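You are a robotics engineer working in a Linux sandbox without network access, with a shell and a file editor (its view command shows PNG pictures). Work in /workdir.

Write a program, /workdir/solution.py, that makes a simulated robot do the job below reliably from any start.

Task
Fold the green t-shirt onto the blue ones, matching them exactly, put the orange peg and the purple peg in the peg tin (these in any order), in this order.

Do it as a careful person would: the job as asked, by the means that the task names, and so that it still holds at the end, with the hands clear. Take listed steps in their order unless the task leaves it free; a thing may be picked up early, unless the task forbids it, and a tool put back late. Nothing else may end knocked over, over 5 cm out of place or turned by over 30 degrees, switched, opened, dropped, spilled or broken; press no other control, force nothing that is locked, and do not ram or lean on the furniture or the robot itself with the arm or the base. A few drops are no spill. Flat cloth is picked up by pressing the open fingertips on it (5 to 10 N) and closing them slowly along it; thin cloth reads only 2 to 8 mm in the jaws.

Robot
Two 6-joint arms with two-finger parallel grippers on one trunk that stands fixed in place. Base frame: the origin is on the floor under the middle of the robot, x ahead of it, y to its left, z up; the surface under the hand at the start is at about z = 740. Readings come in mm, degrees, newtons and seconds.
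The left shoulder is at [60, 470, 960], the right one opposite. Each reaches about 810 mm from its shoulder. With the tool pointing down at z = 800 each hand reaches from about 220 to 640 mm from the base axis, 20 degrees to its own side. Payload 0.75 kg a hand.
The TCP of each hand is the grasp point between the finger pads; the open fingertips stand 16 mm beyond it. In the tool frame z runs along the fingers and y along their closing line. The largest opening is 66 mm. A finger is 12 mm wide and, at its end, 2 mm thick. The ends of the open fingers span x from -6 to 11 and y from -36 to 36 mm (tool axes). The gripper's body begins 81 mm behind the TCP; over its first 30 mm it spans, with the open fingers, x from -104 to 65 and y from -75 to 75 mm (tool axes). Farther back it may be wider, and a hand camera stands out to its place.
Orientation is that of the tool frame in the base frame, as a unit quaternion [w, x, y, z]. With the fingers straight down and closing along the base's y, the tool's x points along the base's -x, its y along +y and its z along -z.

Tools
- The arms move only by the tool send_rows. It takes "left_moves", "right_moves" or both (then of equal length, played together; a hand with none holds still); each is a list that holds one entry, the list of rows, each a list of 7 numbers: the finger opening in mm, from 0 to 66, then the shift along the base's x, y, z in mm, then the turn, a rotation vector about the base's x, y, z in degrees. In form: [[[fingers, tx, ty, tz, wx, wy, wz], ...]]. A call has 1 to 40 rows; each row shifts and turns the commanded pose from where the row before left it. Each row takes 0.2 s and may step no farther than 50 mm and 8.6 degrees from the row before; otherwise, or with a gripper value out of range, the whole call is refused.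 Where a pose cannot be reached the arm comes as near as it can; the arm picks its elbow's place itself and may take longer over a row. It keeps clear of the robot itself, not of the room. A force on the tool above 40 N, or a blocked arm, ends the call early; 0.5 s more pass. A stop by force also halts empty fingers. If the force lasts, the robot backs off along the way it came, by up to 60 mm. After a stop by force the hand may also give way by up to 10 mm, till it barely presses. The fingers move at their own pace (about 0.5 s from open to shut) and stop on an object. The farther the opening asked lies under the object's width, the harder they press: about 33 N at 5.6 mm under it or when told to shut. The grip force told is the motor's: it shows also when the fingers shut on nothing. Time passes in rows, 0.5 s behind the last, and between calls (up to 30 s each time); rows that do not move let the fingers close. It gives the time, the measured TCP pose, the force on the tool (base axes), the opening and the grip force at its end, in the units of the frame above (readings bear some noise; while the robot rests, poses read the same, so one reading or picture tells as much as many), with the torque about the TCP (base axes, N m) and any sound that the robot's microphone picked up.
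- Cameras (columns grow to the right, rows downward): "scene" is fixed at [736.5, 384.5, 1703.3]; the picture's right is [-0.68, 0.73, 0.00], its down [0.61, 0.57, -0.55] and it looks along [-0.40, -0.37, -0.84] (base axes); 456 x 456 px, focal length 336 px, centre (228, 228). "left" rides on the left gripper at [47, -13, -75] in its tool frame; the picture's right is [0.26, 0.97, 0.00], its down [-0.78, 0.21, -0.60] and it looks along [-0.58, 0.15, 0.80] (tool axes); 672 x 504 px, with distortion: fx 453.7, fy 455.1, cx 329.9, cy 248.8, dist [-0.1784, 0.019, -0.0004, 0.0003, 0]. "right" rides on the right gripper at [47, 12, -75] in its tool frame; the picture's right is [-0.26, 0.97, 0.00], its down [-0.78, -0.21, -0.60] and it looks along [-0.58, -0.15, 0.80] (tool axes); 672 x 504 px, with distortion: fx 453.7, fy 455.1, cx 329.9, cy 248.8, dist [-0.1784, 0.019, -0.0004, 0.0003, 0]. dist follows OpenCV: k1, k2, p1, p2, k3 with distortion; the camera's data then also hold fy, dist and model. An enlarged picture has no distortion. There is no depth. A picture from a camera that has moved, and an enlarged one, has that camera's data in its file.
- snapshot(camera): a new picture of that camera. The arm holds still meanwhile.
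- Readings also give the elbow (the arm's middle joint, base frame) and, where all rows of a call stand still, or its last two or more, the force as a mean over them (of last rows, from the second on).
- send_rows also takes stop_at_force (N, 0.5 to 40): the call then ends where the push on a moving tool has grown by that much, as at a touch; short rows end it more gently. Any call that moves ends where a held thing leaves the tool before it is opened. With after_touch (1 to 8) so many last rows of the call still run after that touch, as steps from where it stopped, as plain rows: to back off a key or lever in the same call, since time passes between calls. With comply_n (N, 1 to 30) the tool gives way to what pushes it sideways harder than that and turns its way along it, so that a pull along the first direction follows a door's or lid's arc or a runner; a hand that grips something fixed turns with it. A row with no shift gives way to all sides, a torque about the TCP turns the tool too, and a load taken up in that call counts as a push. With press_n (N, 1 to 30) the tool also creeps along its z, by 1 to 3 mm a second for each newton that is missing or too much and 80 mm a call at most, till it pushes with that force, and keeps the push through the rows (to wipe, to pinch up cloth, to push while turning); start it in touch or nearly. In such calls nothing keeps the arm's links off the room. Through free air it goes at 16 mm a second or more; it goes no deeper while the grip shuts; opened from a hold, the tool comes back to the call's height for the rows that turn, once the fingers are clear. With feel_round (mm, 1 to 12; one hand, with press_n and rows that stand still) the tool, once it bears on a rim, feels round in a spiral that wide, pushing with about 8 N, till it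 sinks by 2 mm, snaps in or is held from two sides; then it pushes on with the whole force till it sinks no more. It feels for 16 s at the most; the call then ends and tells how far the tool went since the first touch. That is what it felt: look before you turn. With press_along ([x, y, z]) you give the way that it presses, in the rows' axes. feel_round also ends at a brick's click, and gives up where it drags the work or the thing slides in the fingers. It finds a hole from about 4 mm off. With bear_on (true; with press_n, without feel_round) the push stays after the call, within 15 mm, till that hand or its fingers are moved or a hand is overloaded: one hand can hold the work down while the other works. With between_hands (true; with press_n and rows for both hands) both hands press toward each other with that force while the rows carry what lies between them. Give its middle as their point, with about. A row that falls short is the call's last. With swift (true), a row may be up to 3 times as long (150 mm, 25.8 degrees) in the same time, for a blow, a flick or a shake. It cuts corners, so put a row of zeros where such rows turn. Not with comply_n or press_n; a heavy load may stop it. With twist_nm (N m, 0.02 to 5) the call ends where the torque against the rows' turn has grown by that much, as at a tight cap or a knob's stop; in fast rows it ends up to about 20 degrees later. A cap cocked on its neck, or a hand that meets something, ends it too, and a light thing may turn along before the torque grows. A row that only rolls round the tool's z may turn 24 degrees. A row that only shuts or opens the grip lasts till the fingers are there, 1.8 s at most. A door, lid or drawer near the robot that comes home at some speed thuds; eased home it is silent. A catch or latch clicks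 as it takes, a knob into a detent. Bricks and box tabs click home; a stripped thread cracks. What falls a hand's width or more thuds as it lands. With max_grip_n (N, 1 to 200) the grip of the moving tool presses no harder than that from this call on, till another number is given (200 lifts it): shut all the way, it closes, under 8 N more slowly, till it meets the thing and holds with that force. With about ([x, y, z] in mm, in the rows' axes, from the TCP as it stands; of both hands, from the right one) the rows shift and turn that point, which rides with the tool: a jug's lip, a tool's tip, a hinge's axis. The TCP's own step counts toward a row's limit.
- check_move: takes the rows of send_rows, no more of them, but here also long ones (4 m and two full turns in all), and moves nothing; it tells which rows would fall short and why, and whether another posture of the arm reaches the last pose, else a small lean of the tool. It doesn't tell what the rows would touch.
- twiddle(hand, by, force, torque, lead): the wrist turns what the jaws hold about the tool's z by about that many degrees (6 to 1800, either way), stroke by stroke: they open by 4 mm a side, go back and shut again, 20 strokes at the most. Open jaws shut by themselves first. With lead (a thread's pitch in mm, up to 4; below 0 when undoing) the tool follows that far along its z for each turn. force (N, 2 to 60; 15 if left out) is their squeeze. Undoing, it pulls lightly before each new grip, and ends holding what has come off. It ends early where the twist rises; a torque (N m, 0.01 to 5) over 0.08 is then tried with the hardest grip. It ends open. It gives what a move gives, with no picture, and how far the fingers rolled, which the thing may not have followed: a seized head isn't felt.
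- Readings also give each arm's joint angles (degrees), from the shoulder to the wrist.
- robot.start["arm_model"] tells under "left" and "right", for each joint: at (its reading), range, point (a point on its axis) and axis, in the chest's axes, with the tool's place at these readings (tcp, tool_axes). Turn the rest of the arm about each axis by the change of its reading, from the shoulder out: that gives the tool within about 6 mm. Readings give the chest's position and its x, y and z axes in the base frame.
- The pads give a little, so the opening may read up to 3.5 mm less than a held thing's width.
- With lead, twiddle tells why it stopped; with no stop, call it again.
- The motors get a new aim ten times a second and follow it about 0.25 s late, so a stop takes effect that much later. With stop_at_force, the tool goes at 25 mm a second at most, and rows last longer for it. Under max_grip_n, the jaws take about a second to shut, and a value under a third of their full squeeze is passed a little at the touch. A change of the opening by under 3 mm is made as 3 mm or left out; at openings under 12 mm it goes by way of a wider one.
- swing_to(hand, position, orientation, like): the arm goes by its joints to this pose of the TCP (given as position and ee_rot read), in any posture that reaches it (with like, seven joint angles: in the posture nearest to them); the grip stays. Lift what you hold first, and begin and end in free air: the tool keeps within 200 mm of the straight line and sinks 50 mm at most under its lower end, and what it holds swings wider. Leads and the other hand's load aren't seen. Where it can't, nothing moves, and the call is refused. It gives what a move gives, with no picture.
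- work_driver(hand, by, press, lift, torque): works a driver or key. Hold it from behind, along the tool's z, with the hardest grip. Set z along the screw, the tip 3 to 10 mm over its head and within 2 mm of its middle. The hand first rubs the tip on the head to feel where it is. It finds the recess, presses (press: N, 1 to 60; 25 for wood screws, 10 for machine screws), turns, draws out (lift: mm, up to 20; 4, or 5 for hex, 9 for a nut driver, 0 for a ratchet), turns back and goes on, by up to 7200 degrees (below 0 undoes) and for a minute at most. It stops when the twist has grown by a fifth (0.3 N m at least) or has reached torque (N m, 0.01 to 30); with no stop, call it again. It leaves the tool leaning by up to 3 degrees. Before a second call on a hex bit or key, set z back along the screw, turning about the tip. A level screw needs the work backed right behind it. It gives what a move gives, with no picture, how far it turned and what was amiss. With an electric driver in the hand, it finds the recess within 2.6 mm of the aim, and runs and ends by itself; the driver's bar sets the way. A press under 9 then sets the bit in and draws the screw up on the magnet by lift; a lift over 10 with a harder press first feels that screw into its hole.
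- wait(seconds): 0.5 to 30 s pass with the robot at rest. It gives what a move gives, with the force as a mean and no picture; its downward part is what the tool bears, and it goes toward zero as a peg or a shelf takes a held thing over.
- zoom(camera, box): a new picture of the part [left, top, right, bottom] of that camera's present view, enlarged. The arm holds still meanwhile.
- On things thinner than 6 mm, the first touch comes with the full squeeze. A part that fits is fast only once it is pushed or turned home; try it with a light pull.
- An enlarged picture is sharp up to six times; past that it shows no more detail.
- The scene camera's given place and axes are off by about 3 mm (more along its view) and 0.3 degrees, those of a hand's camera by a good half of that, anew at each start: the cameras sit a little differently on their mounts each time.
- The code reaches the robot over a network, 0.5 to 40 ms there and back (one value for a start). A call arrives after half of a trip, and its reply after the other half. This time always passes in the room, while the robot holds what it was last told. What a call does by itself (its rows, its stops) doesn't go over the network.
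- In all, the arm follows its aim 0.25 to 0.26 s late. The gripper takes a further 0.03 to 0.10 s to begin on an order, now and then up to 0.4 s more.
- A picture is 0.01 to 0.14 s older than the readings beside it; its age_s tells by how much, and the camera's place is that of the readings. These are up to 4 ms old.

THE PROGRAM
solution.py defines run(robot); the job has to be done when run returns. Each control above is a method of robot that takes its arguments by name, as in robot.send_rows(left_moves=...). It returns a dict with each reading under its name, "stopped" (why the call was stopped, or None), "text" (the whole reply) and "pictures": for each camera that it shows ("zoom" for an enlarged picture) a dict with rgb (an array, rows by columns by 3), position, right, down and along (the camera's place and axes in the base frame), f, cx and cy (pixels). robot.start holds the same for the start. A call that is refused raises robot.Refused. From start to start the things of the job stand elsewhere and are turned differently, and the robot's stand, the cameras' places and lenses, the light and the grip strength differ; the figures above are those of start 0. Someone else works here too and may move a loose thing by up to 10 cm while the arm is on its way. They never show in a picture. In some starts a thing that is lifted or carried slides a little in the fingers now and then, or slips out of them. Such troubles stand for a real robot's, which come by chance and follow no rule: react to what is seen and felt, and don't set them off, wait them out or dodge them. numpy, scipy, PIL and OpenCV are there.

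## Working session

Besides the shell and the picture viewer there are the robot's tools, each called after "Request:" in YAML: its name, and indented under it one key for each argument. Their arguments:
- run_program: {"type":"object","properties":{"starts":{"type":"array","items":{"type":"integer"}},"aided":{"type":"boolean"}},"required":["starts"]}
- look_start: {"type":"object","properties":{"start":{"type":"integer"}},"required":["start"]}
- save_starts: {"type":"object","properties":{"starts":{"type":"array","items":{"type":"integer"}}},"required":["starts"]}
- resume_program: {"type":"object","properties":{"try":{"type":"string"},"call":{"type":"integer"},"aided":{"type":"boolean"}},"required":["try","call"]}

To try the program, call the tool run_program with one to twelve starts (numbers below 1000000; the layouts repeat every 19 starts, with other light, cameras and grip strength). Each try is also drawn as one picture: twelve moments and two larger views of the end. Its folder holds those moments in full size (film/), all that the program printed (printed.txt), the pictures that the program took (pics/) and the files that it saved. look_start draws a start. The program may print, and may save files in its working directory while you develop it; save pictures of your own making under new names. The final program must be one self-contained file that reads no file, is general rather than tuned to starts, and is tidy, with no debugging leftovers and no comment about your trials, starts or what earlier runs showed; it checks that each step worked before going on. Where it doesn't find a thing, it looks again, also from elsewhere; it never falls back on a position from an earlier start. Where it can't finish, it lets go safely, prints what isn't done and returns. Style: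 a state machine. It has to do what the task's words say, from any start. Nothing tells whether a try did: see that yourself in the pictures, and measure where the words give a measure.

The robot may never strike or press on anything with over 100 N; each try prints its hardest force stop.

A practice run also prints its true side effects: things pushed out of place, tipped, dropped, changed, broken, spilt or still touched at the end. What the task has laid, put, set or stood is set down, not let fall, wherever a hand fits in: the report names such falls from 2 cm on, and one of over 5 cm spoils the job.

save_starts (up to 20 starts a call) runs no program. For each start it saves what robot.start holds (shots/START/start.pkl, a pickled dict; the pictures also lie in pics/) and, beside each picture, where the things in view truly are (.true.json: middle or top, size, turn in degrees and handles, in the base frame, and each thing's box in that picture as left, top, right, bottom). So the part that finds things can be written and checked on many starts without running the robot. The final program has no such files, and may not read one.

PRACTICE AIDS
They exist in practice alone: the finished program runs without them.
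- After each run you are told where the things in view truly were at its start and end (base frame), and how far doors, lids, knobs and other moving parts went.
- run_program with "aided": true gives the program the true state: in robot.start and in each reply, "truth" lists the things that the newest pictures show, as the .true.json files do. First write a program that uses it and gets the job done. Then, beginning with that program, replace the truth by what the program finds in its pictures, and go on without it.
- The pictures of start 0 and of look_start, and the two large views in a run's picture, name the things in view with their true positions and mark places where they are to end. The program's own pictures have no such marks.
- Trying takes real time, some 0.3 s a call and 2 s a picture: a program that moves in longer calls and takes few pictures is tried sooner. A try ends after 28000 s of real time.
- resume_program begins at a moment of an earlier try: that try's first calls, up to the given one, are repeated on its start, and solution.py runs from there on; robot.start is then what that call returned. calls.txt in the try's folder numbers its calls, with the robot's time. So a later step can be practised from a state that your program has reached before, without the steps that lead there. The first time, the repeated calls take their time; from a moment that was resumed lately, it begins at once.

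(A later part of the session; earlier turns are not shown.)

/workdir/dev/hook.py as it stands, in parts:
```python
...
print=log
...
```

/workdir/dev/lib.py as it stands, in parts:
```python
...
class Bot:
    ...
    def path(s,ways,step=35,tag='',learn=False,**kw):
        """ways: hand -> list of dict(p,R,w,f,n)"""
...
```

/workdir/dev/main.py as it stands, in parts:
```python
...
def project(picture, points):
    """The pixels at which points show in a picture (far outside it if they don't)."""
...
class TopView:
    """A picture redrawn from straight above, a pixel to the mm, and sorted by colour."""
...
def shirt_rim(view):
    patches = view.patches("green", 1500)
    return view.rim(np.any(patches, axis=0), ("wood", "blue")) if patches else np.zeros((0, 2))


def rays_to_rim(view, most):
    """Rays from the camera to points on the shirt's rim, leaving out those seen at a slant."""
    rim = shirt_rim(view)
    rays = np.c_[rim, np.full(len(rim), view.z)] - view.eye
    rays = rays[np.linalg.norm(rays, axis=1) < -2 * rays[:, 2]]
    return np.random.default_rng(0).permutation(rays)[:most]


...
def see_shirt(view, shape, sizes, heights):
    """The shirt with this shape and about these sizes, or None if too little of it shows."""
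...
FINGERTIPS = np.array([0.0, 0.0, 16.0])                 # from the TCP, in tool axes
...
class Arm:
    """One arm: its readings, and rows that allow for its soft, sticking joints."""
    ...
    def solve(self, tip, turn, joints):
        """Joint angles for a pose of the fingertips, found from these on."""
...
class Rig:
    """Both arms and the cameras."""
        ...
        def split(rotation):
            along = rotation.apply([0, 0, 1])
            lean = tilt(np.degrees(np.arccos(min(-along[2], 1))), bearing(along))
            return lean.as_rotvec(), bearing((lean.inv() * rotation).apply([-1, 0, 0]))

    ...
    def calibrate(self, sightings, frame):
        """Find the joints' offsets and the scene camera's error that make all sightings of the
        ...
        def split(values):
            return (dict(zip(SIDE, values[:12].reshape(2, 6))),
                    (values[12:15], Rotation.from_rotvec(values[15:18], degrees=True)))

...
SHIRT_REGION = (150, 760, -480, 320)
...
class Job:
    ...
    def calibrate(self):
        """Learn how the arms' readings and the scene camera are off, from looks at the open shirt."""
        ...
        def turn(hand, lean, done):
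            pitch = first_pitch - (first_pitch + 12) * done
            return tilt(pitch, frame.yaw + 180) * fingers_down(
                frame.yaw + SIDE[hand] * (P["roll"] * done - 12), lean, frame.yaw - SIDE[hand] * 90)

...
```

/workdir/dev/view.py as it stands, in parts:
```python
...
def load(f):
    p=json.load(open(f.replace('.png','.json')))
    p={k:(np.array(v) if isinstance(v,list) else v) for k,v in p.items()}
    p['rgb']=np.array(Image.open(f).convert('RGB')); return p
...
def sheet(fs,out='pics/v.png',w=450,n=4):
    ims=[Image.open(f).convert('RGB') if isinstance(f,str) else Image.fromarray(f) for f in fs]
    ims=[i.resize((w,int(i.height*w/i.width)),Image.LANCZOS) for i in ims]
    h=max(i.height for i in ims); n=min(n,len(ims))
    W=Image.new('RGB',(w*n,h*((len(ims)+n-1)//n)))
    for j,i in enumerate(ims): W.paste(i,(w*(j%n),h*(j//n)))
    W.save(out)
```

Request:
run_program:
  starts: [229,232,233,234,243,231,235,237,228,230,238,241]
  aided: true

```text
start 229: the program ran to its end; ended at 190 s after 117 calls; force stops 0; side effects: none; picture: runs/030_start229/film.png
truly, at the start (base frame, mm): green t-shirt middle [424.0, -20.0, 742.0], its own corners (two of the hem, then the upper outer ends) [[193.0, -187.0, 742.0], [193.0, 146.0, 742.0], [539.0, 232.0, 743.0], [538.0, -272.0, 743.0]], the middle of its top edge [627.0, -20.0, 742.0], 100% lying open; orange peg middle [333.0, 308.0, 748.0], turned -90.0 degrees; wash tin top [569.0, -369.0, 744.0], turned -101.0 degrees; purple peg middle [605.0, 288.0, 748.0], turned -101.0 degrees; folded blue t-shirt middle [307.0, -436.0, 771.0], turned -89.0 degrees; folded blue t-shirt middle [305.0, -433.0, 750.0], turned -91.0 degrees; peg tin middle [569.0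, -369.0, 762.0], turned -101.0 degrees
truly, at the end (base frame, mm): green t-shirt middle [298.0, -433.0, 796.0], its own corners (two of the hem, then the upper outer ends) [[375.0, -379.0, 787.0], [370.0, -508.0, 787.0], [331.0, -383.0, 804.0], [331.0, -454.0, 795.0]], the middle of its top edge [411.0, -419.0, 783.0], 27% lying open; orange peg middle [333.0, 308.0, 748.0], turned -90.0 degrees; wash tin top [569.0, -369.0, 744.0], turned -101.0 degrees; purple peg middle [570.0, 396.0, 748.0], turned -101.0 degrees; folded blue t-shirt middle [307.0, -438.0, 771.0], turned -89.0 degrees; folded blue t-shirt middle [305.0, -433.0, 750.0], turned -91.0 degrees; peg tin middle [569.0, -369.0, 762.0], turned -101.0 degrees

start 232: the program ran to its end; ended at 153 s after 98 calls; force stops 0; side effects: none; picture: runs/030_start232/film.png
truly, at the start (base frame, mm): green t-shirt middle [463.0, -70.0, 742.0], its own corners (two of the hem, then the upper outer ends) [[231.0, -237.0, 742.0], [232.0, 96.0, 742.0], [578.0, 182.0, 743.0], [578.0, -323.0, 743.0]], the middle of its top edge [666.0, -70.0, 742.0], 100% lying open; orange peg middle [350.0, 393.0, 748.0], turned -53.0 degrees; purple peg middle [288.0, 246.0, 748.0], turned 154.0 degrees
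truly, at the end (base frame, mm): green t-shirt middle [351.0, -482.0, 795.0], its own corners (two of the hem, then the upper outer ends) [[446.0, -438.0, 790.0], [432.0, -510.0, 791.0], [381.0, -428.0, 796.0], [380.0, -509.0, 796.0]], the middle of its top edge [458.0, -467.0, 783.0], 27% lying open; orange peg middle [350.0, 393.0, 748.0], turned -53.0 degrees; wash tin top [620.0, -400.0, 744.0], turned -95.0 degrees; purple peg middle [288.0, 246.0, 748.0], turned 154.0 degrees; folded blue t-shirt middle [359.0, -481.0, 771.0], turned -87.0 degrees; folded blue t-shirt middle [358.0, -477.0, 750.0], turned -90.0 degrees; peg tin middle [620.0, -400.0, 762.0], turned -95.0 degrees

start 233: the program ran to its end; ended at 223 s after 137 calls; force stops 0; side effects: wash tee is still touched; picture: runs/030_start233/film.png
truly, at the start (base frame, mm): green t-shirt middle [413.0, -120.0, 742.0], its own corners (two of the hem, then the upper outer ends) [[181.0, -287.0, 742.0], [182.0, 46.0, 742.0], [528.0, 132.0, 743.0], [528.0, -373.0, 743.0]], the middle of its top edge [616.0, -120.0, 742.0], 100% lying open; orange peg middle [336.0, 382.0, 748.0], turned -137.0 degrees; wash tin top [509.0, -520.0, 744.0], turned -89.0 degrees; purple peg middle [229.0, 132.0, 748.0], turned -179.0 degrees; folded blue t-shirt middle [299.0, -535.0, 771.0], turned -96.0 degrees; folded blue t-shirt middle [297.0, -537.0, 750.0], turned -98.0 degrees; peg tin middle [509.0, -520.0, 762.0], turned -89.0 degrees
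truly, at the end (base frame, mm): green t-shirt middle [285.0, -516.0, 795.0], its own corners (two of the hem, then the upper outer ends) [[357.0, -464.0, 787.0], [331.0, -600.0, 788.0], [339.0, -453.0, 800.0], [330.0, -552.0, 791.0]], the middle of its top edge [404.0, -532.0, 783.0], 28% lying open; orange peg middle [336.0, 382.0, 748.0], turned -137.0 degrees; purple peg middle [285.0, 249.0, 748.0], turned -178.0 degrees; folded blue t-shirt middle [299.0, -537.0, 771.0], turned -95.0 degrees; peg tin middle [509.0, -520.0, 762.0], turned -89.0 degrees

start 234: the program ran to its end; ended at 225 s after 135 calls; force stops 0; side effects: none; picture: runs/030_start234/film.png
truly, at the start (base frame, mm): green t-shirt middle [463.0, -120.0, 742.0], its own corners (two of the hem, then the upper outer ends) [[231.0, -287.0, 742.0], [232.0, 46.0, 742.0], [578.0, 132.0, 743.0], [578.0, -373.0, 743.0]], the middle of its top edge [666.0, -120.0, 742.0], 100% lying open; orange peg middle [288.0, 130.0, 748.0], turned 6.0 degrees; wash tin top [663.0, -448.0, 744.0], turned -58.0 degrees; purple peg middle [430.0, 161.0, 748.0], turned -80.0 degrees; peg tin middle [663.0, -448.0, 762.0], turned -58.0 degrees; folded blue t-shirt middle [345.0, -565.0, 771.0], turned -92.0 degrees; folded blue t-shirt middle [344.0, -564.0, 750.0], turned -94.0 degrees
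truly, at the end (base frame, mm): green t-shirt middle [335.0, -548.0, 795.0], its own corners (two of the hem, then the upper outer ends) [[431.0, -506.0, 795.0], [405.0, -602.0, 787.0], [376.0, -504.0, 796.0], [372.0, -562.0, 790.0]], the middle of its top edge [447.0, -552.0, 783.0], 27% lying open; orange peg middle [303.0, 248.0, 748.0], turned 7.0 degrees; wash tin top [663.0, -448.0, 744.0], turned -58.0 degrees; purple peg middle [421.0, 303.0, 748.0], turned -77.0 degrees; folded blue t-shirt middle [345.0, -565.0, 771.0], turned -92.0 degrees; folded blue t-shirt middle [344.0, -564.0, 750.0], turned -94.0 degrees; peg tin middle [663.0, -448.0, 762.0], turned -58.0 degrees

start 243: the program ran to its end; ended at 261 s after 162 calls; force stops 0; side effects: wash tee is still touched; picture: runs/030_start243/film.png
truly, at the start (base frame, mm): green t-shirt middle [413.0, -120.0, 742.0], its own corners (two of the hem, then the upper outer ends) [[181.0, -287.0, 742.0], [182.0, 46.0, 742.0], [528.0, 132.0, 743.0], [528.0, -373.0, 743.0]], the middle of its top edge [616.0, -120.0, 742.0], 100% lying open; orange peg middle [354.0, 138.0, 748.0], turned -2.0 degrees; wash tin top [532.0, -481.0, 744.0], turned -78.0 degrees; purple peg middle [423.0, 241.0, 748.0], turned -148.0 degrees
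truly, at the end (base frame, mm): green t-shirt middle [273.0, -489.0, 796.0], its own corners (two of the hem, then the upper outer ends) [[344.0, -402.0, 756.0], [319.0, -456.0, 783.0], [323.0, -469.0, 794.0], [314.0, -534.0, 787.0]], the middle of its top edge [395.0, -539.0, 783.0], 29% lying open; orange peg middle [300.0, 273.0, 748.0], turned -1.0 degrees; wash tin top [532.0, -481.0, 744.0], turned -78.0 degrees; purple peg middle [423.0, 241.0, 748.0], turned -148.0 degrees; folded blue t-shirt middle [295.0, -513.0, 771.0], turned -93.0 degrees; peg tin middle [532.0, -481.0, 762.0], turned -78.0 degrees

start 231: the program ran to its end; ended at 176 s after 106 calls; force stops 1, the hardest at 40 N; side effects: wash tee is still touched; picture: runs/030_start231/film.png
truly, at the start (base frame, mm): green t-shirt middle [417.0, -95.0, 742.0], its own corners (two of the hem, then the upper outer ends) [[182.0, -257.0, 742.0], [189.0, 76.0, 742.0], [537.0, 155.0, 743.0], [527.0, -350.0, 743.0]], the middle of its top edge [620.0, -99.0, 742.0], 100% lying open; orange peg middle [329.0, 299.0, 748.0], turned -3.0 degrees; wash tin top [598.0, -514.0, 744.0], turned -73.0 degrees; purple peg middle [210.0, 186.0, 748.0], turned -177.0 degrees
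truly, at the end (base frame, mm): green t-shirt middle [309.0, -377.0, 754.0], its own corners (two of the hem, then the upper outer ends) [[387.0, -428.0, 761.0], [380.0, -319.0, 768.0], [339.0, -429.0, 751.0], [344.0, -356.0, 756.0]], the middle of its top edge [427.0, -381.0, 742.0], 26% lying open; orange peg middle [329.0, 299.0, 748.0], turned -3.0 degrees; wash tin top [598.0, -514.0, 744.0], turned -73.0 degrees; purple peg middle [267.0, 422.0, 748.0], turned -177.0 degrees; folded blue t-shirt middle [306.0, -572.0, 750.0], turned -93.0 degrees; folded blue t-shirt middle [308.0, -574.0, 771.0], turned -90.0 degrees; peg tin middle [598.0, -514.0, 762.0], turned -73.0 degrees

start 235: the program ran to its end; ended at 153 s after 89 calls; force stops 0; side effects: none; picture: runs/030_start235/film.png
truly, at the start (base frame, mm): green t-shirt middle [435.0, -7.0, 742.0], its own corners (two of the hem, then the upper outer ends) [[203.0, -172.0, 742.0], [205.0, 161.0, 742.0], [551.0, 244.0, 743.0], [549.0, -260.0, 743.0]], the middle of its top edge [638.0, -8.0, 742.0], 100% lying open; orange peg middle [250.0, 306.0, 748.0], turned -179.0 degrees; purple peg middle [396.0, 241.0, 748.0], turned -29.0 degrees; folded blue t-shirt middle [299.0, -388.0, 771.0], turned -86.0 degrees; folded blue t-shirt middle [300.0, -382.0, 750.0], turned -89.0 degrees
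truly, at the end (base frame, mm): green t-shirt middle [286.0, -387.0, 796.0], its own corners (two of the hem, then the upper outer ends) [[366.0, -319.0, 787.0], [372.0, -434.0, 792.0], [317.0, -328.0, 800.0], [327.0, -402.0, 790.0]], the middle of its top edge [393.0, -373.0, 786.0], 26% lying open; orange peg middle [250.0, 306.0, 748.0], turned -179.0 degrees; wash tin top [619.0, -385.0, 744.0], turned -119.0 degrees; purple peg middle [396.0, 241.0, 748.0], turned -29.0 degrees; folded blue t-shirt middle [299.0, -392.0, 771.0], turned -85.0 degrees; folded blue t-shirt middle [300.0, -383.0, 750.0], turned -89.0 degrees; peg tin middle [619.0, -385.0, 762.0], turned -119.0 degrees

start 237: the program ran to its end; ended at 169 s after 100 calls; force stops 0; side effects: none; picture: runs/030_start237/film.png
truly, at the start (base frame, mm): green t-shirt middle [440.0, -43.0, 742.0], its own corners (two of the hem, then the upper outer ends) [[214.0, -217.0, 742.0], [203.0, 116.0, 742.0], [547.0, 213.0, 743.0], [562.0, -291.0, 742.0]], the middle of its top edge [643.0, -36.0, 742.0], 100% lying open; orange peg middle [298.0, 201.0, 748.0], turned 174.0 degrees; wash tin top [655.0, -368.0, 744.0], turned -78.0 degrees; purple peg middle [581.0, 346.0, 748.0], turned 45.0 degrees; folded blue t-shirt middle [343.0, -493.0, 771.0], turned -91.0 degrees; folded blue t-shirt middle [341.0, -492.0, 750.0], turned -94.0 degrees
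truly, at the end (base frame, mm): green t-shirt middle [336.0, -489.0, 795.0], its own corners (two of the hem, then the upper outer ends) [[421.0, -442.0, 789.0], [399.0, -571.0, 787.0], [369.0, -446.0, 798.0], [379.0, -500.0, 795.0]], the middle of its top edge [452.0, -477.0, 783.0], 27% lying open; orange peg middle [298.0, 201.0, 748.0], turned 174.0 degrees; wash tin top [655.0, -368.0, 744.0], turned -78.0 degrees; purple peg middle [581.0, 346.0, 748.0], turned 45.0 degrees; folded blue t-shirt middle [343.0, -493.0, 771.0], turned -91.0 degrees; folded blue t-shirt middle [341.0, -492.0, 750.0], turned -94.0 degrees; peg tin middle [655.0, -368.0, 762.0], turned -78.0 degrees

start 228: the program ran to its end; ended at 170 s after 101 calls; force stops 0; side effects: none; picture: runs/030_start228/film.png
truly, at the start (base frame, mm): green t-shirt middle [413.0, -20.0, 742.0], its own corners (two of the hem, then the upper outer ends) [[182.0, -187.0, 742.0], [182.0, 146.0, 742.0], [528.0, 232.0, 743.0], [528.0, -272.0, 743.0]], the middle of its top edge [616.0, -20.0, 742.0], 100% lying open; orange peg middle [314.0, 396.0, 748.0], turned 149.0 degrees; wash tin top [575.0, -424.0, 744.0], turned -77.0 degrees; purple peg middle [386.0, 224.0, 748.0], turned -138.0 degrees; folded blue t-shirt middle [295.0, -439.0, 771.0], turned -93.0 degrees; folded blue t-shirt middle [293.0, -439.0, 750.0], turned -96.0 degrees; peg tin middle [575.0, -424.0, 762.0], turned -77.0 degrees
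truly, at the end (base frame, mm): green t-shirt middle [287.0, -432.0, 796.0], its own corners (two of the hem, then the upper outer ends) [[381.0, -394.0, 788.0], [353.0, -462.0, 787.0], [326.0, -375.0, 797.0], [333.0, -453.0, 791.0]], the middle of its top edge [395.0, -432.0, 783.0], 26% lying open; orange peg middle [314.0, 396.0, 748.0], turned 149.0 degrees; wash tin top [575.0, -424.0, 744.0], turned -77.0 degrees; purple peg middle [386.0, 224.0, 748.0], turned -138.0 degrees; folded blue t-shirt middle [295.0, -441.0, 771.0], turned -93.0 degrees; folded blue t-shirt middle [293.0, -439.0, 750.0], turned -96.0 degrees; peg tin middle [575.0, -424.0, 762.0], turned -77.0 degrees

start 230: the program ran to its end; ended at 229 s after 138 calls; force stops 0; side effects: wash tee is still touched; picture: runs/030_start230/film.png
truly, at the start (base frame, mm): green t-shirt middle [413.0, -20.0, 742.0], its own corners (two of the hem, then the upper outer ends) [[181.0, -187.0, 742.0], [182.0, 146.0, 742.0], [528.0, 232.0, 743.0], [528.0, -273.0, 743.0]], the middle of its top edge [616.0, -20.0, 742.0], 100% lying open; orange peg middle [288.0, 395.0, 748.0], turned 141.0 degrees; wash tin top [592.0, -334.0, 744.0], turned -86.0 degrees; purple peg middle [367.0, 299.0, 748.0], turned -8.0 degrees; folded blue t-shirt middle [295.0, -422.0, 771.0], turned -92.0 degrees; folded blue t-shirt middle [294.0, -421.0, 750.0], turned -95.0 degrees; peg tin middle [592.0, -334.0, 762.0], turned -86.0 degrees
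truly, at the end (base frame, mm): green t-shirt middle [270.0, -420.0, 795.0], its own corners (two of the hem, then the upper outer ends) [[354.0, -339.0, 796.0], [341.0, -485.0, 788.0], [310.0, -363.0, 787.0], [306.0, -445.0, 790.0]], the middle of its top edge [382.0, -414.0, 783.0], 28% lying open; orange peg middle [288.0, 395.0, 748.0], turned 141.0 degrees; wash tin top [609.0, -335.0, 744.0], turned -96.0 degrees; folded blue t-shirt middle [295.0, -428.0, 771.0], turned -90.0 degrees; folded blue t-shirt middle [293.0, -422.0, 750.0], turned -95.0 degrees; peg tin middle [609.0, -335.0, 762.0], turned -96.0 degrees

start 238: the program ran to its end; ended at 169 s after 100 calls; force stops 0; side effects: none; picture: runs/030_start238/film.png
truly, at the start (base frame, mm): green t-shirt middle [440.0, -49.0, 742.0], its own corners (two of the hem, then the upper outer ends) [[204.0, -209.0, 742.0], [214.0, 124.0, 742.0], [562.0, 199.0, 743.0], [547.0, -305.0, 743.0]], the middle of its top edge [643.0, -55.0, 742.0], 100% lying open; orange peg middle [319.0, 309.0, 748.0], turned 98.0 degrees; wash tin top [670.0, -386.0, 744.0], turned -96.0 degrees; purple peg middle [525.0, 334.0, 748.0], turned -103.0 degrees; folded blue t-shirt middle [346.0, -473.0, 771.0], turned -88.0 degrees
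truly, at the end (base frame, mm): green t-shirt middle [338.0, -472.0, 797.0], its own corners (two of the hem, then the upper outer ends) [[409.0, -405.0, 787.0], [429.0, -520.0, 788.0], [378.0, -406.0, 803.0], [384.0, -486.0, 793.0]], the middle of its top edge [444.0, -459.0, 783.0], 25% lying open; orange peg middle [319.0, 309.0, 748.0], turned 98.0 degrees; wash tin top [670.0, -386.0, 744.0], turned -96.0 degrees; purple peg middle [525.0, 334.0, 748.0], turned -103.0 degrees; folded blue t-shirt middle [346.0, -473.0, 771.0], turned -88.0 degrees; folded blue t-shirt middle [345.0, -470.0, 750.0], turned -91.0 degrees; peg tin middle [670.0, -386.0, 762.0], turned -96.0 degrees

start 241: the program ran to its end; ended at 235 s after 144 calls; force stops 0; side effects: none; picture: runs/030_start241/film.png
truly, at the start (base frame, mm): green t-shirt middle [485.0, -169.0, 742.0], its own corners (two of the hem, then the upper outer ends) [[250.0, -330.0, 742.0], [257.0, 3.0, 742.0], [606.0, 81.0, 743.0], [594.0, -424.0, 743.0]], the middle of its top edge [688.0, -174.0, 742.0], 100% lying open; orange peg middle [401.0, 99.0, 748.0], turned 128.0 degrees; wash tin top [652.0, -477.0, 744.0], turned -83.0 degrees; purple peg middle [359.0, 218.0, 748.0], turned -62.0 degrees; folded blue t-shirt middle [358.0, -564.0, 771.0], turned -89.0 degrees; folded blue t-shirt middle [357.0, -561.0, 750.0], turned -91.0 degrees; peg tin middle [652.0, -477.0, 762.0], turned -83.0 degrees
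truly, at the end (base frame, mm): green t-shirt middle [346.0, -561.0, 796.0], its own corners (two of the hem, then the upper outer ends) [[441.0, -530.0, 794.0], [408.0, -651.0, 789.0], [389.0, -488.0, 793.0], [382.0, -560.0, 792.0]], the middle of its top edge [460.0, -544.0, 783.0], 27% lying open; orange peg middle [424.0, 326.0, 748.0], turned 128.0 degrees; wash tin top [652.0, -477.0, 744.0], turned -83.0 degrees; purple peg middle [301.0, 268.0, 748.0], turned -62.0 degrees; folded blue t-shirt middle [358.0, -564.0, 771.0], turned -89.0 degrees; folded blue t-shirt middle [357.0, -561.0, 750.0], turned -91.0 degrees; peg tin middle [652.0, -477.0, 762.0], turned -83.0 degrees
```

```bash
cd /workdir
python3 dev/stg.py 030 bite; for d in runs/030_*; do echo $d $(grep -h CAL\  $d/log.txt | cut -c8-200); done; grep -h -E "STOP|TROUBLE [^d]" runs/030_*/log.txt; python3 dev/seq.py 030 - 200x8 packet packet:-1 end end:1
```

```text
228 0 [42] S  +6/ 84 H  +4/ 71 P  +4/ 84 P2 +10/ 79 G +20/ 86 L  +4/ 74 E  +4/ 74 | neck -1,+14 hem +71,+17 top 818 w 7.4
229 1 [42] S +24/120 H  +1/ 92 P  +1/118 P2  +1/116 G  +0/112 L -24/128 E -24/129 | neck +4,+17 hem +65,-7 top 827 w 7.4
230 2 [48] S +14/142 H  +5/ 98 P  -8/135 P2 -10/134 G -10/132 L  +2/146 E  +2/147 | neck -13,+14 hem +52,+16 top 831 w 7.7
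231 3 [48] S +22/118 H  +4/ 83 P  +9/108 P2  +8/108 | neck +20,+194 hem +76,+202 top 779 w 8.8 24.8
232 4 [48] S +28/ 70 H  +4/ 69 P  +4/ 72 P2  +5/ 70 G  +4/ 68 L  -6/ 74 E  -7/ 73 | neck -0,+9 hem +80,+3 top 821 w 7.4
233 5 [42] S  -3/124 H  -8/ 98 P -10/113 P2  -6/105 G  -2/113 L  +1/137 E  +0/138 | neck +4,+14 hem +44,+9 top 822 w 7.8
234 6 [48] S +10/ 55 H -10/ 80 P -11/ 78 P2 -12/ 77 G -14/ 76 L  -2/100 E  -2/ 99 | neck +1,+17 hem +73,+14 top 832 w 7.2
235 7 [42] S +20/113 H  -7/ 80 P  -6/110 P2  -6/105 G  -3/110 L  -4/115 E  -4/115 | neck -5,+11 hem +71,+9 top 818 w 7.6
237 9 [48] S  +2/113 H  +0/ 83 P  +5/105 P2 +10/102 G  +8/ 96 L -27/128 E -30/131 | neck +9,+18 hem +67,-12 top 820 w 8.6
238 10 [42] S +26/108 H  -7/ 87 P  -3/109 P2  -5/104 G  +3/110 L  -2/117 E  -4/117 | neck -2,+11 hem +73,+8 top 821 w 7.9
241 13 [48] S +31/113 H +13/ 80 P +21/103 P2 +19/101 G +18/ 89 L -42/120 E -46/125 | neck +2,+18 hem +66,-28 top 830 w 8.1
243 15 [42] S +24/117 H  -4/ 92 P  -4/ 93 P2 -10/ 99 G -14/ 97 L +110/ 62 E +110/ 60 | neck +1,-21 hem +32,+86 top 840 w 4.9
runs/030_start228 CAL True [90, 60, 60, 60, 60, 60, 60, 60, 60, 60, 60, 90] [ 0.3 0.7 -1.5 -0.2 1.3 -1.7] [-0.8 -0.4 0.1 3.2 -0.4 1.9] [ 2.6 0.8 -1. ] [ 1.9 -0.1 2.6]
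runs/030_start229 CAL True [90, 60, 60, 60, 60, 60, 60, 60, 60, 60, 60, 90] [-0. -0.4 0.6 1.9 0.1 0.4] [ 0.8 -0.1 0.1 -2.5 2.6 5.6] [2. 1.7 2.9] [-1.9 -0.5 0.8]
runs/030_start230 CAL False [90, 60, 60, 60, 60, 60, 60, 60, 60, 60, 60, 90] [0. 0. 0. 0. 0. 0.] [0. 0. 0. 0. 0. 0.] [0. 0. 0.] [0. 0. 0.] CAL False [90, 60, 60, 60, 60, 60, 60, 60, 60, 60, 60, 90] [0. 0. 0. 0. 0. 0.] [0. 0. 0. 0. 0. 0.] [0. 0. 0.] [0. 0. 0.] CAL False [90, 60, 60, 60, 60, 60, 60, 60, 60, 60, 60, 90] [0. 0. 0. 0. 0. 0.] [0. 0. 0. 0. 0. 0.] [0. 0. 0.] [0. 0. 0.]
runs/030_start231 CAL True [90, 60, 60, 60, 60, 60, 60, 60, 60, 60, 60, 90] [ 1.7 0.4 -0.7 -2.9 -0.8 1.5] [ 1. 0.1 -0.3 -3.4 1.3 0.9] [2. 0.6 1.3] [-0.7 -0.2 -1.4]
runs/030_start232 CAL True [90, 60, 60, 60, 60, 60, 60, 60, 60, 60, 60, 90] [-1.4 0.4 -1.4 3.3 2. -0.9] [ 1.4 -0. -0.1 -2.8 -1.9 -2.1] [ 1. -0.6 -2. ] [-0.3 -0. 2.7]
runs/030_start233 CAL False [90, 60, 60, 60, 60, 60, 60, 60, 60, 60, 60, 90] [0. 0. 0. 0. 0. 0.] [0. 0. 0. 0. 0. 0.] [0. 0. 0.] [0. 0. 0.] CAL True [90, 60, 60, 60, 60, 60, 60, 60, 60, 60, 60, 90] [-0.1 0.3 -0.3 1.8 -0.7 0.6] [ 1.7 -0.3 0.6 -5. -1. -1.2] [1. 2.4 1.3] [-0.6 1.6 -3.1]
runs/030_start234 CAL True [90, 60, 60, 60, 60, 60, 60, 60, 60, 60, 60, 90] [ 2.1 0.5 -0.7 -4.2 0.8 -1.2] [ 0.7 -0.2 0.1 -2.2 1.6 1.1] [-0.4 1. 0.5] [-1.2 1. -1.2]
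runs/030_start235 CAL True [90, 60, 60, 60, 60, 60, 60, 60, 60, 60, 60, 90] [-0.3 0.4 -0.9 0.6 0.3 -1.7] [ 0.9 0.3 -0.8 -2.1 -0.1 1.5] [ 0.1 -0.1 -1.9] [-0.6 -2. 0.8]
runs/030_start237 CAL True [90, 60, 60, 60, 60, 60, 60, 60, 60, 60, 60, 90] [ 1. 0.3 -0.4 -0.4 -1.7 -0.1] [-1.5 0.4 -0.4 3. 1.9 2. ] [-0.9 -0.3 -1.9] [-1.6 -1.1 -4.8]
runs/030_start238 CAL True [90, 60, 60, 60, 60, 60, 60, 60, 60, 60, 60, 90] [ 0.9 0.2 -0.8 -1.7 1. -1.1] [-0.2 0.1 0.2 0.2 -0.4 0.3] [-0.8 -1.4 -1. ] [-1. 2.3 2.2]
runs/030_start241 CAL True [90, 60, 60, 60, 60, 60, 60, 60, 60, 60, 60, 90] [-1.2 0.7 -1.1 1.7 2.5 3.7] [ 0. -0.1 -0.2 2.4 -0.3 2.3] [-2.4 2.5 0.5] [0.2 2.7 4. ]
runs/030_start243 CAL False [90, 60, 60, 60, 60, 60, 60, 60, 60, 60, 60, 90] [0. 0. 0. 0. 0. 0.] [0. 0. 0. 0. 0. 0.] [0. 0. 0.] [0. 0. 0.] CAL False [90, 60, 60, 60, 60, 60, 60, 60, 60, 60, 60, 90] [0. 0. 0. 0. 0. 0.] [0. 0. 0. 0. 0. 0.] [0. 0. 0.] [0. 0. 0.] CAL False [90, 60, 60, 60, 60, 60, 60, 60, 60, 60, 60, 90] [0. 0. 0. 0. 0. 0.] [0. 0. 0. 0. 0. 0.] [0. 0. 0.] [0. 0. 0.]
 174.2   pinch<stack r tip=[ 322. -321.  747.] e=[0. 0. 0.] Fz=9 w=8.8 STOP stopped in row 5 (right hand): the force on the tool passed its limit at 40 N (the readings are from after the stop); the commande
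 175.5 TROUBLE missed
```

View /workdir/pics/v.png

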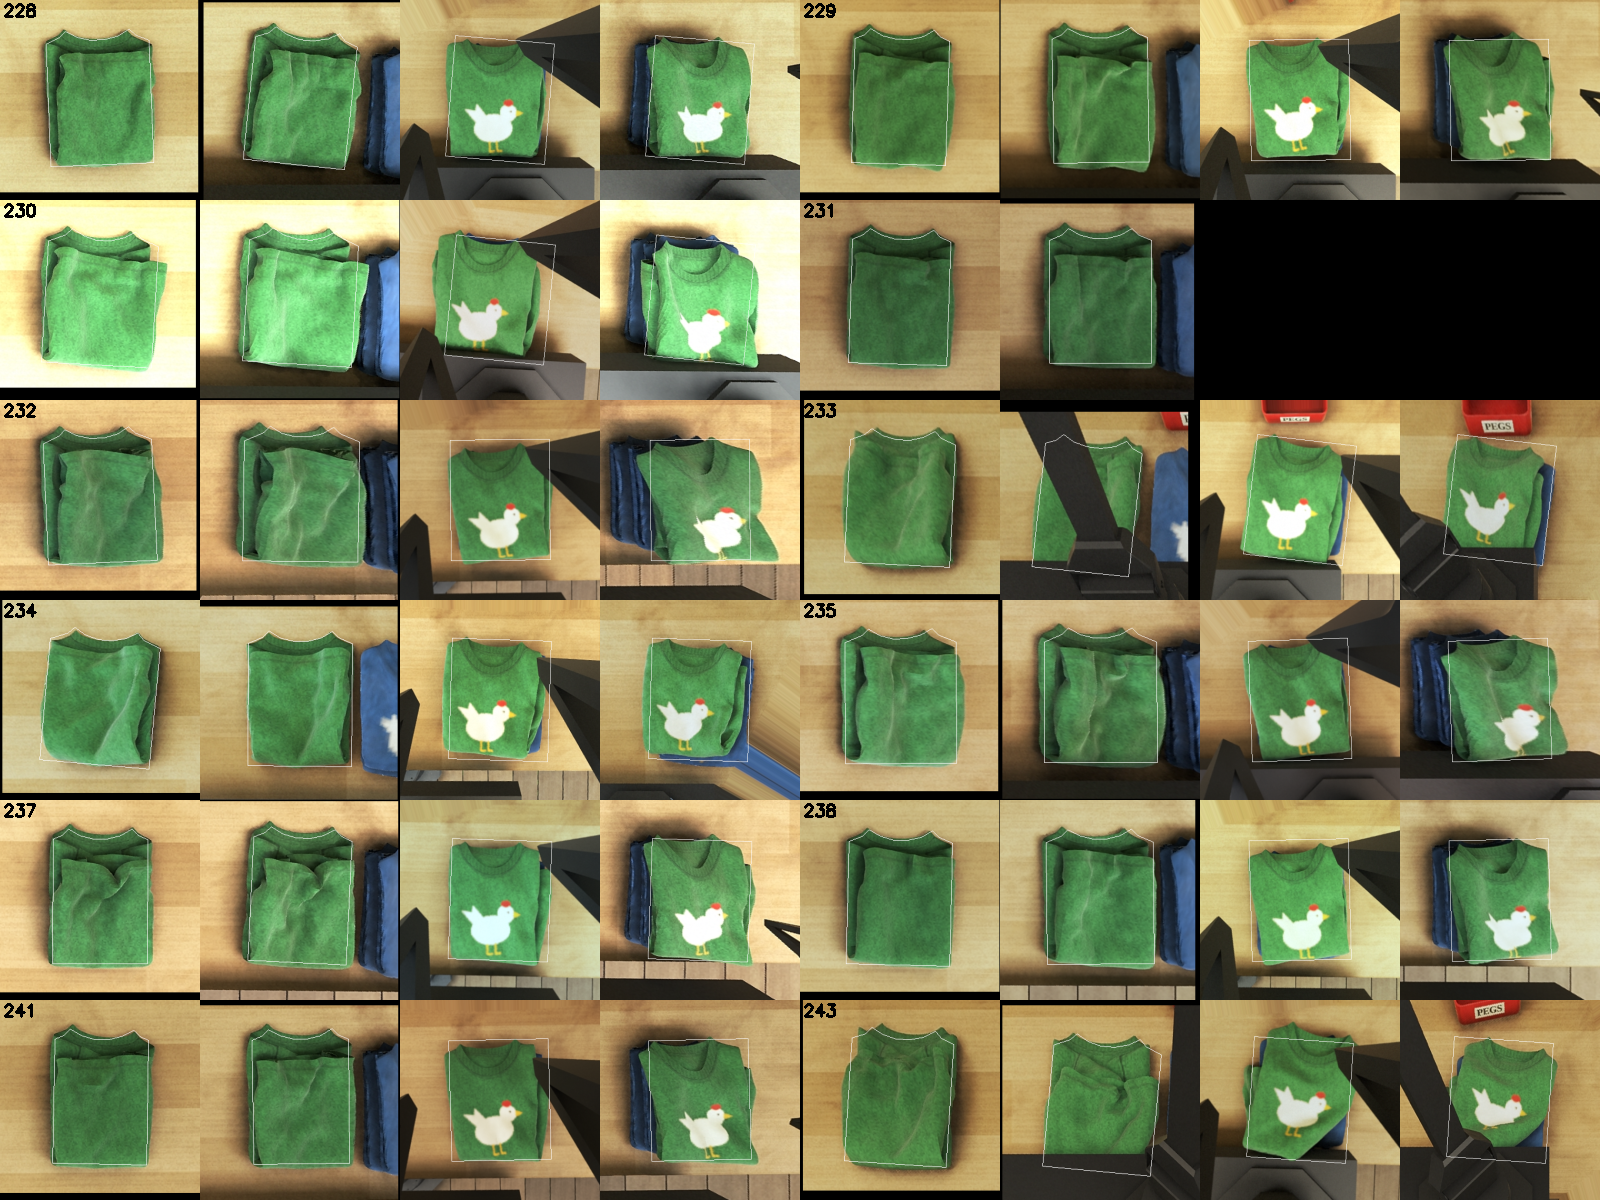

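```bash
cd /workdir; cat > dev/recal.py <<'E'
import sys,pickle,glob; sys.path.insert(0,'/workdir/dev')
from main import *
from view import load,sheet
np.set_printoptions(precision=1,suppress=True,linewidth=200)
def sightings(d,s):
    class R: start=pickle.load(open(f'/workdir/shots/{s%19}/start.pkl','rb'))
    rig=Rig(R); S=[]; V=[]
    F=[f for f in sorted(glob.glob(d+'/pics/*.png')) if '/000_' not in f][:13]
    f0=see_shirt(TopView(load(F[0]),SHIRT_REGION,3),open_shape,(),(2,4)).frame
    for f in F[1:]:
        p=load(f); v=TopView(p,SHIRT_REGION,3); h=f.split('_')[-1][:-4]; V.append(v)
        if h=='zoom': S.append((None,None,v.eye,rays_to_rim(v,90))); continue
        a=rig.arm[h]; p0=R.start['pictures'][h]; ax=lambda p:Rotation.from_matrix(np.array([p['right'],p['down'],p['along']]).T)
        T=ax(p)*ax(p0).inv(); turn=T*a.turn; tip=p['position']+T.apply(a.tip-np.array(p0['position']))
        S.append((h,a.solve(tip,turn,a.joints),v.eye,rays_to_rim(v,60)))
    return rig,S,f0,V
if __name__=='__main__':
  import main; fs=[]
  for s in map(int,sys.argv[2:]):
    rig,S,f0,V=sightings(f'/workdir/runs/{sys.argv[1]}_start{s}',s)
    ls=least_squares; last=[]
    def spy(f,*a,**k): r=ls(f,*a,**k); last[:]=[r]; return r
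    main.least_squares=spy; ok=rig.calibrate(S,f0); main.least_squares=ls
    r=last[0].fun; i=0; o=[]
    for x in S: n=len(x[-1]); o.append(np.mean(np.abs(r[i:i+n])<4*np.arctan(1)/3)); i+=n
    print(s,ok,np.round(np.array(o)*100).astype(int),last[0].x,last[0].nfev)
    for k in np.argsort(o)[:3]:
        v=V[k]; im=v.rgb.copy(); q=np.int32(shirt_rim(v)-v.corner); 
        for a in (0,1): im[q[:,0]-a,q[:,1]-a]=(255,0,255)
        fs.append(im[::-1,::-1].copy())
  sheet(fs[:9],'/workdir/pics/v.png',w=420,n=3)
E
python3 dev/recal.py 030 230 243 233 228 229 231 232 234 235 237 238 241; grep -B6 -A1 STOP runs/030_start231/log.txt | cut -c1-150; grep -h "pinch<stack" runs/030_*/log.txt | cut -c1-100;  python3 - <<'E'
import json,glob
for o in json.load(open(sorted(glob.glob('/workdir/shots/1/*scene*.true.json')+glob.glob('/workdir/shots/1/pics/*scene*.true.json'))[0])):
    if 'shirt' in o['name']: print(o)
E
```

```text
230 False [ 97  95  95  62  67 100  98  55  65  80 100  97] [ -0.4   0.3  -0.4   0.5   2.9  -0.3   1.2   0.4  -0.4  -2.3   1.6  -3.   -3.9 -10.7 -11.1   0.3   0.1   0.3   1.1   1.4   0.3] 11
243 False [100 100  67  45  57  90  95  70  78 100  90 100] [ 0.4  0.3 -0.7  0.2  0.7  2.7 -0.2  0.6 -1.6 -0.6  4.3  0.2 -4.9 -0.4  3.7  0.3 -0.1 -0.2  3.4  8.1 -0.4] 8
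233 False [ 99  80  70  33  62 100  98  68  68  95  98  99] [-0.3  0.8 -1.   2.  -0.4  0.7  1.5 -0.1  0.4 -5.  -1.  -1.4 -0.   1.4  2.5 -0.2  0.1 -0.2  2.3 -1.5 -0.4] 15
228 True [100  92  93  63 100  93  93  87 100 100 100 100] [ 0.3  0.7 -1.5 -0.2  1.3 -1.7 -0.8 -0.4  0.1  3.2 -0.4  1.9  2.6  0.9 -1.   0.2 -0.   0.3  5.1  3.3  0.4] 8
229 True [100 100  98 100  97 100 100  88  70 100  98 100] [-0.  -0.4  0.6  1.9  0.1  0.4  0.8 -0.1  0.1 -2.5  2.6  5.6  2.   1.8  2.9 -0.2 -0.   0.1  1.5 -3.3 -0. ] 11
231 True [100  90  80 100 100  92  98 100  83 100  98  99] [ 1.7  0.4 -0.7 -2.9 -0.8  1.5  1.   0.2 -0.3 -3.4  1.3  0.9  2.   0.6  1.2 -0.1 -0.  -0.1  1.  -0.5 -0.3] 10
232 True [ 97  97 100 100 100 100 100  88 100  98 100  92] [-1.4  0.4 -1.5  3.3  2.  -0.9  1.4  0.  -0.2 -2.8 -1.9 -2.1  1.  -0.6 -2.  -0.  -0.   0.3  5.5 -1.6  0.3] 14
234 True [ 99  92  92 100  92  93 100  98  98 100 100 100] [ 2.   0.4 -0.7 -4.2  0.8 -1.2  0.7 -0.2  0.1 -2.2  1.6  1.1 -0.4  1.   0.5 -0.1  0.1 -0.1 -1.8 -2.3 -0.4] 14
235 True [ 94 100 100 100 100 100 100 100 100  98  95  94] [-0.3  0.4 -0.9  0.6  0.3 -1.7  1.   0.3 -0.8 -2.1 -0.1  1.5  0.1 -0.1 -1.9 -0.1 -0.2  0.1  5.3  1.   0.2] 12
237 True [100  98  75 100  98  95  77 100 100 100  95 100] [ 1.   0.3 -0.4 -0.4 -1.7 -0.1 -1.5  0.3 -0.4  3.   1.8  1.9 -0.9 -0.4 -2.  -0.2 -0.1 -0.5 -3.1  3.2 -0.7] 15
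238 True [100  62  87  72  98  82 100  73  75  93 100 100] [ 0.9  0.2 -0.8 -1.7  1.  -1.1 -0.2  0.1  0.2  0.2 -0.4  0.3 -0.8 -1.5 -1.  -0.1  0.2  0.2 -3.7 -6.1  0.2] 11
241 True [ 99  87  82 100 100  93 100  93 100 100  98  99] [-1.2  0.7 -1.1  1.7  2.5  3.7  0.  -0.1 -0.2  2.4 -0.3  2.3 -2.4  2.6  0.6  0.   0.3  0.4 -3.6 -2.5  0.8] 13
 166.3 STATE STACK call 99
 168.7   travel<hover r tip=[ 323. -314.  841.] e=[ 4.  4. -3.] Fz=1 w=65.9 
 169.7   hover<pinch r tip=[ 321. -316.  817.] e=[ 1.  2. -2.] Fz=2 w=65.9 
 169.7 SEE edge -10
 171.3   touch_down<pinch r tip=[ 324. -304.  766.] e=[4. 4. 1.] Fz=2 w=65.9 
 172.8   touch_down<pinch r tip=[ 324. -303.  761.] e=[5. 5. 2.] Fz=14 w=64.1 press 
 174.2   pinch<stack r tip=[ 322. -321.  747.] e=[0. 0. 0.] Fz=9 w=8.8 STOP stopped in row 5 (right hand): the force on the tool passed its limit at 4
 175.5   pinch<stack r tip=[ 319. -321.  795.] e=[-3.  0. -2.] Fz=-2 w=24.8 
 148.6   pinch<stack r tip=[ 331. -170.  746.] e=[6. 7. 8.] Fz=8 w=7.4 
 169.3   pinch<stack r tip=[ 314. -178.  747.] e=[6. 8. 9.] Fz=10 w=7.4 
 206.8   pinch<stack r tip=[ 313. -156.  742.] e=[4. 7. 7.] Fz=7 w=7.7 
 174.2   pinch<stack r tip=[ 322. -321.  747.] e=[0. 0. 0.] Fz=9 w=8.8 STOP stopped in row 5 (right 
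 175.5   pinch<stack r tip=[ 319. -321.  795.] e=[-3.  0. -2.] Fz=-2 w=24.8 
 132.0   pinch<stack r tip=[ 387. -220.  747.] e=[7. 6. 8.] Fz=9 w=7.4 
 198.8   pinch<stack r tip=[ 336. -279.  748.] e=[5. 7. 7.] Fz=28 w=7.8 
 201.5   pinch<stack r tip=[ 361. -315.  747.] e=[5. 6. 6.] Fz=24 w=7.2 
 130.8   pinch<stack r tip=[ 315. -116.  747.] e=[5. 6. 9.] Fz=7 w=7.6 
 147.7   pinch<stack r tip=[ 366. -241.  746.] e=[8. 7. 9.] Fz=15 w=8.6 
 147.4   pinch<stack r tip=[ 352. -210.  744.] e=[ 7. 10.  7.] Fz=12 w=7.9 
 209.0   pinch<stack r tip=[ 381. -312.  745.] e=[8. 7. 7.] Fz=27 w=8.1 
 236.6   pinch<stack r tip=[ 317. -230.  736.] e=[4. 6. 1.] Fz=7 w=4.9 Traceback (most recent call last):
  File "<stdin>", line 3, in <module>
TypeError: string indices must be integers, not 'str'
```

View /workdir/pics/v.png

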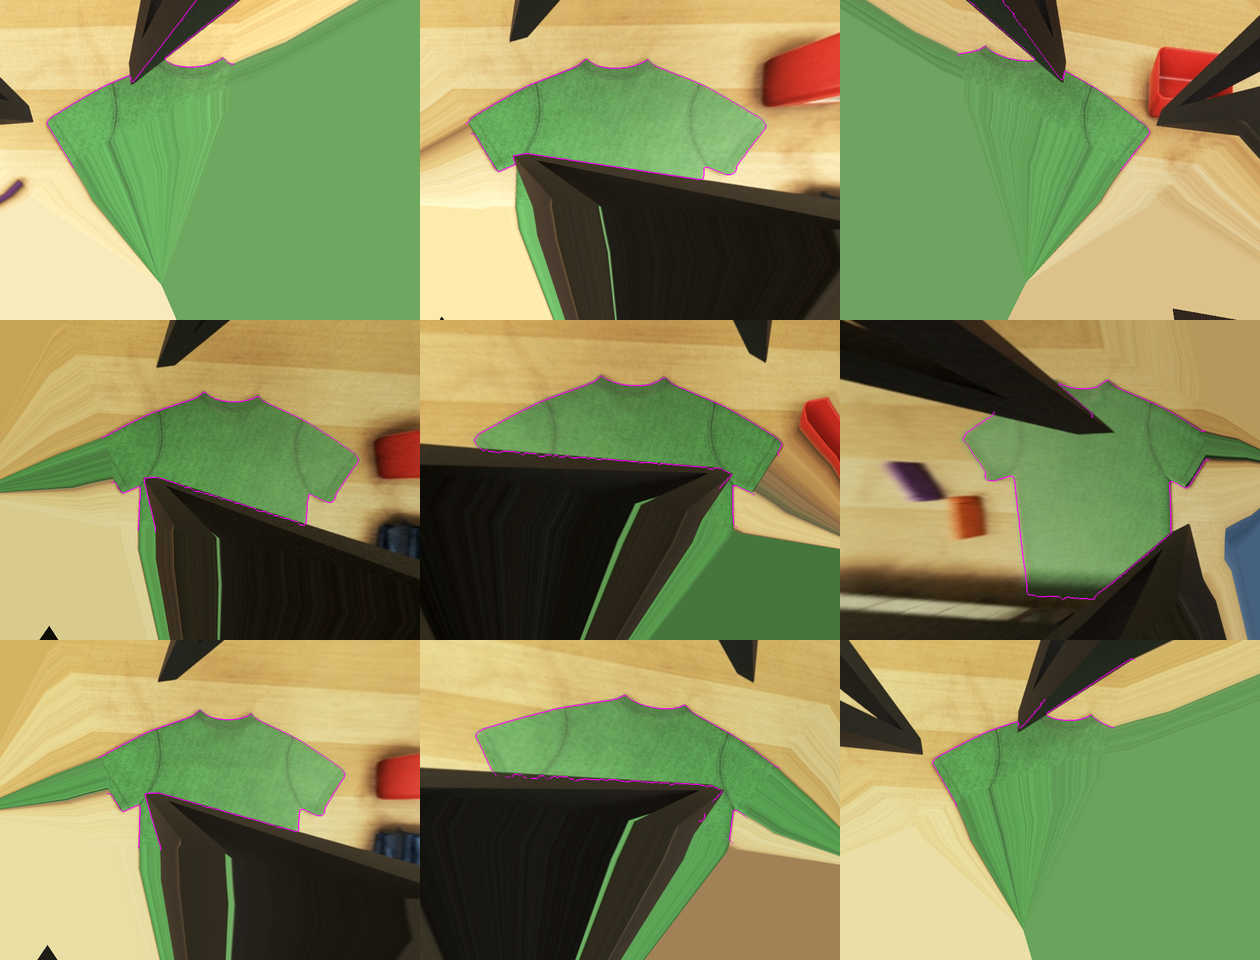

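```bash
cd /workdir; cat > /tmp/fm.py <<'E'
import sys,pickle,glob; sys.path.insert(0,'/workdir/dev')
from main import *
from view import load,sheet
st=pickle.load(open('/workdir/shots/1/start.pkl','rb')); fs=[]
FINGER=np.array([(x,y,z) for xs,ys,z in (((-8,13),(-2,5),18),((-14,20),(-2,20),-15),((-22,30),(-2,42),-50)) for x in xs for y in ys],float)
def over(f,h,w):
    p=load(f); a=Arm(h,st); p0=st['pictures'][h]; ax=lambda p:Rotation.from_matrix(np.array([p['right'],p['down'],p['along']]).T)
    T=ax(p)*ax(p0).inv(); turn=T*a.turn; tip=p['position']+T.apply(a.tip-np.array(p0['position'])); im=cv2.convertScaleAbs(p['rgb'],alpha=1.6)
    for s in (1,-1):
        q=project(p,tip+turn.apply((FINGER+(0,w/2,0))*(1,s,1)-FINGERTIPS)); cv2.polylines(im,[cv2.convexHull(np.int32(q))],True,(255,0,255),2)
    fs.append(im)
for s in (230,243):
    R=sorted(glob.glob(f'/workdir/runs/030_start{s}/pics/*right.png')); L=sorted(glob.glob(f'/workdir/runs/030_start{s}/pics/*left.png'))
    over(R[1],'right',66); over(L[2],'left',66); over(R[-3],'right',47); over(L[-2],'left',44)
sheet(fs,'/workdir/pics/v.png',w=400,n=4)
E
python3 /tmp/fm.py; ls shots/1 shots/1/pics; python3 -c "
import json,glob
d=json.load(open(glob.glob('/workdir/shots/1/**/*scene*.true.json',recursive=True)[0]))
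d=d if isinstance(d,list) else [v for v in d.values() if isinstance(v,list)][0]
for o in d:
    if 'shirt' in o['name']: print(o)"
```

```text
shots/1:
pics
start.pkl

shots/1/pics:
000_left.json
000_left.png
000_left.true.json
000_right.json
000_right.png
000_right.true.json
000_scene.json
000_scene.png
000_scene.true.json
{'name': 'green t-shirt', 'centre': [424.0, -20.0, 742.0], 'corners': [[193.0, -187.0, 742.0], [538.0, -272.0, 743.0], [539.0, 232.0, 743.0], [193.0, 146.0, 742.0]], 'top_z': 748.0, 'own_corners': [[193.0, -187.0, 742.0], [193.0, 146.0, 742.0], [539.0, 232.0, 743.0], [538.0, -272.0, 743.0]], 'lies_open': 1.0, 'neck': [627.0, -20.0, 742.0], 'box': [137, 202, 326, 357]}
{'name': 'folded blue t-shirt', 'centre': [307.0, -436.0, 771.0], 'size': [189.0, 229.0, 21.0], 'yaw': -89.0, 'tilt': 0, 'foot_top_z': [761.0, 782.0], 'box': [288, 346, 380, 456]}
{'name': 'folded blue t-shirt', 'centre': [305.0, -433.0, 750.0], 'size': [189.0, 229.0, 21.0], 'yaw': -91.0, 'tilt': 0, 'foot_top_z': [738.0, 762.0]}
```

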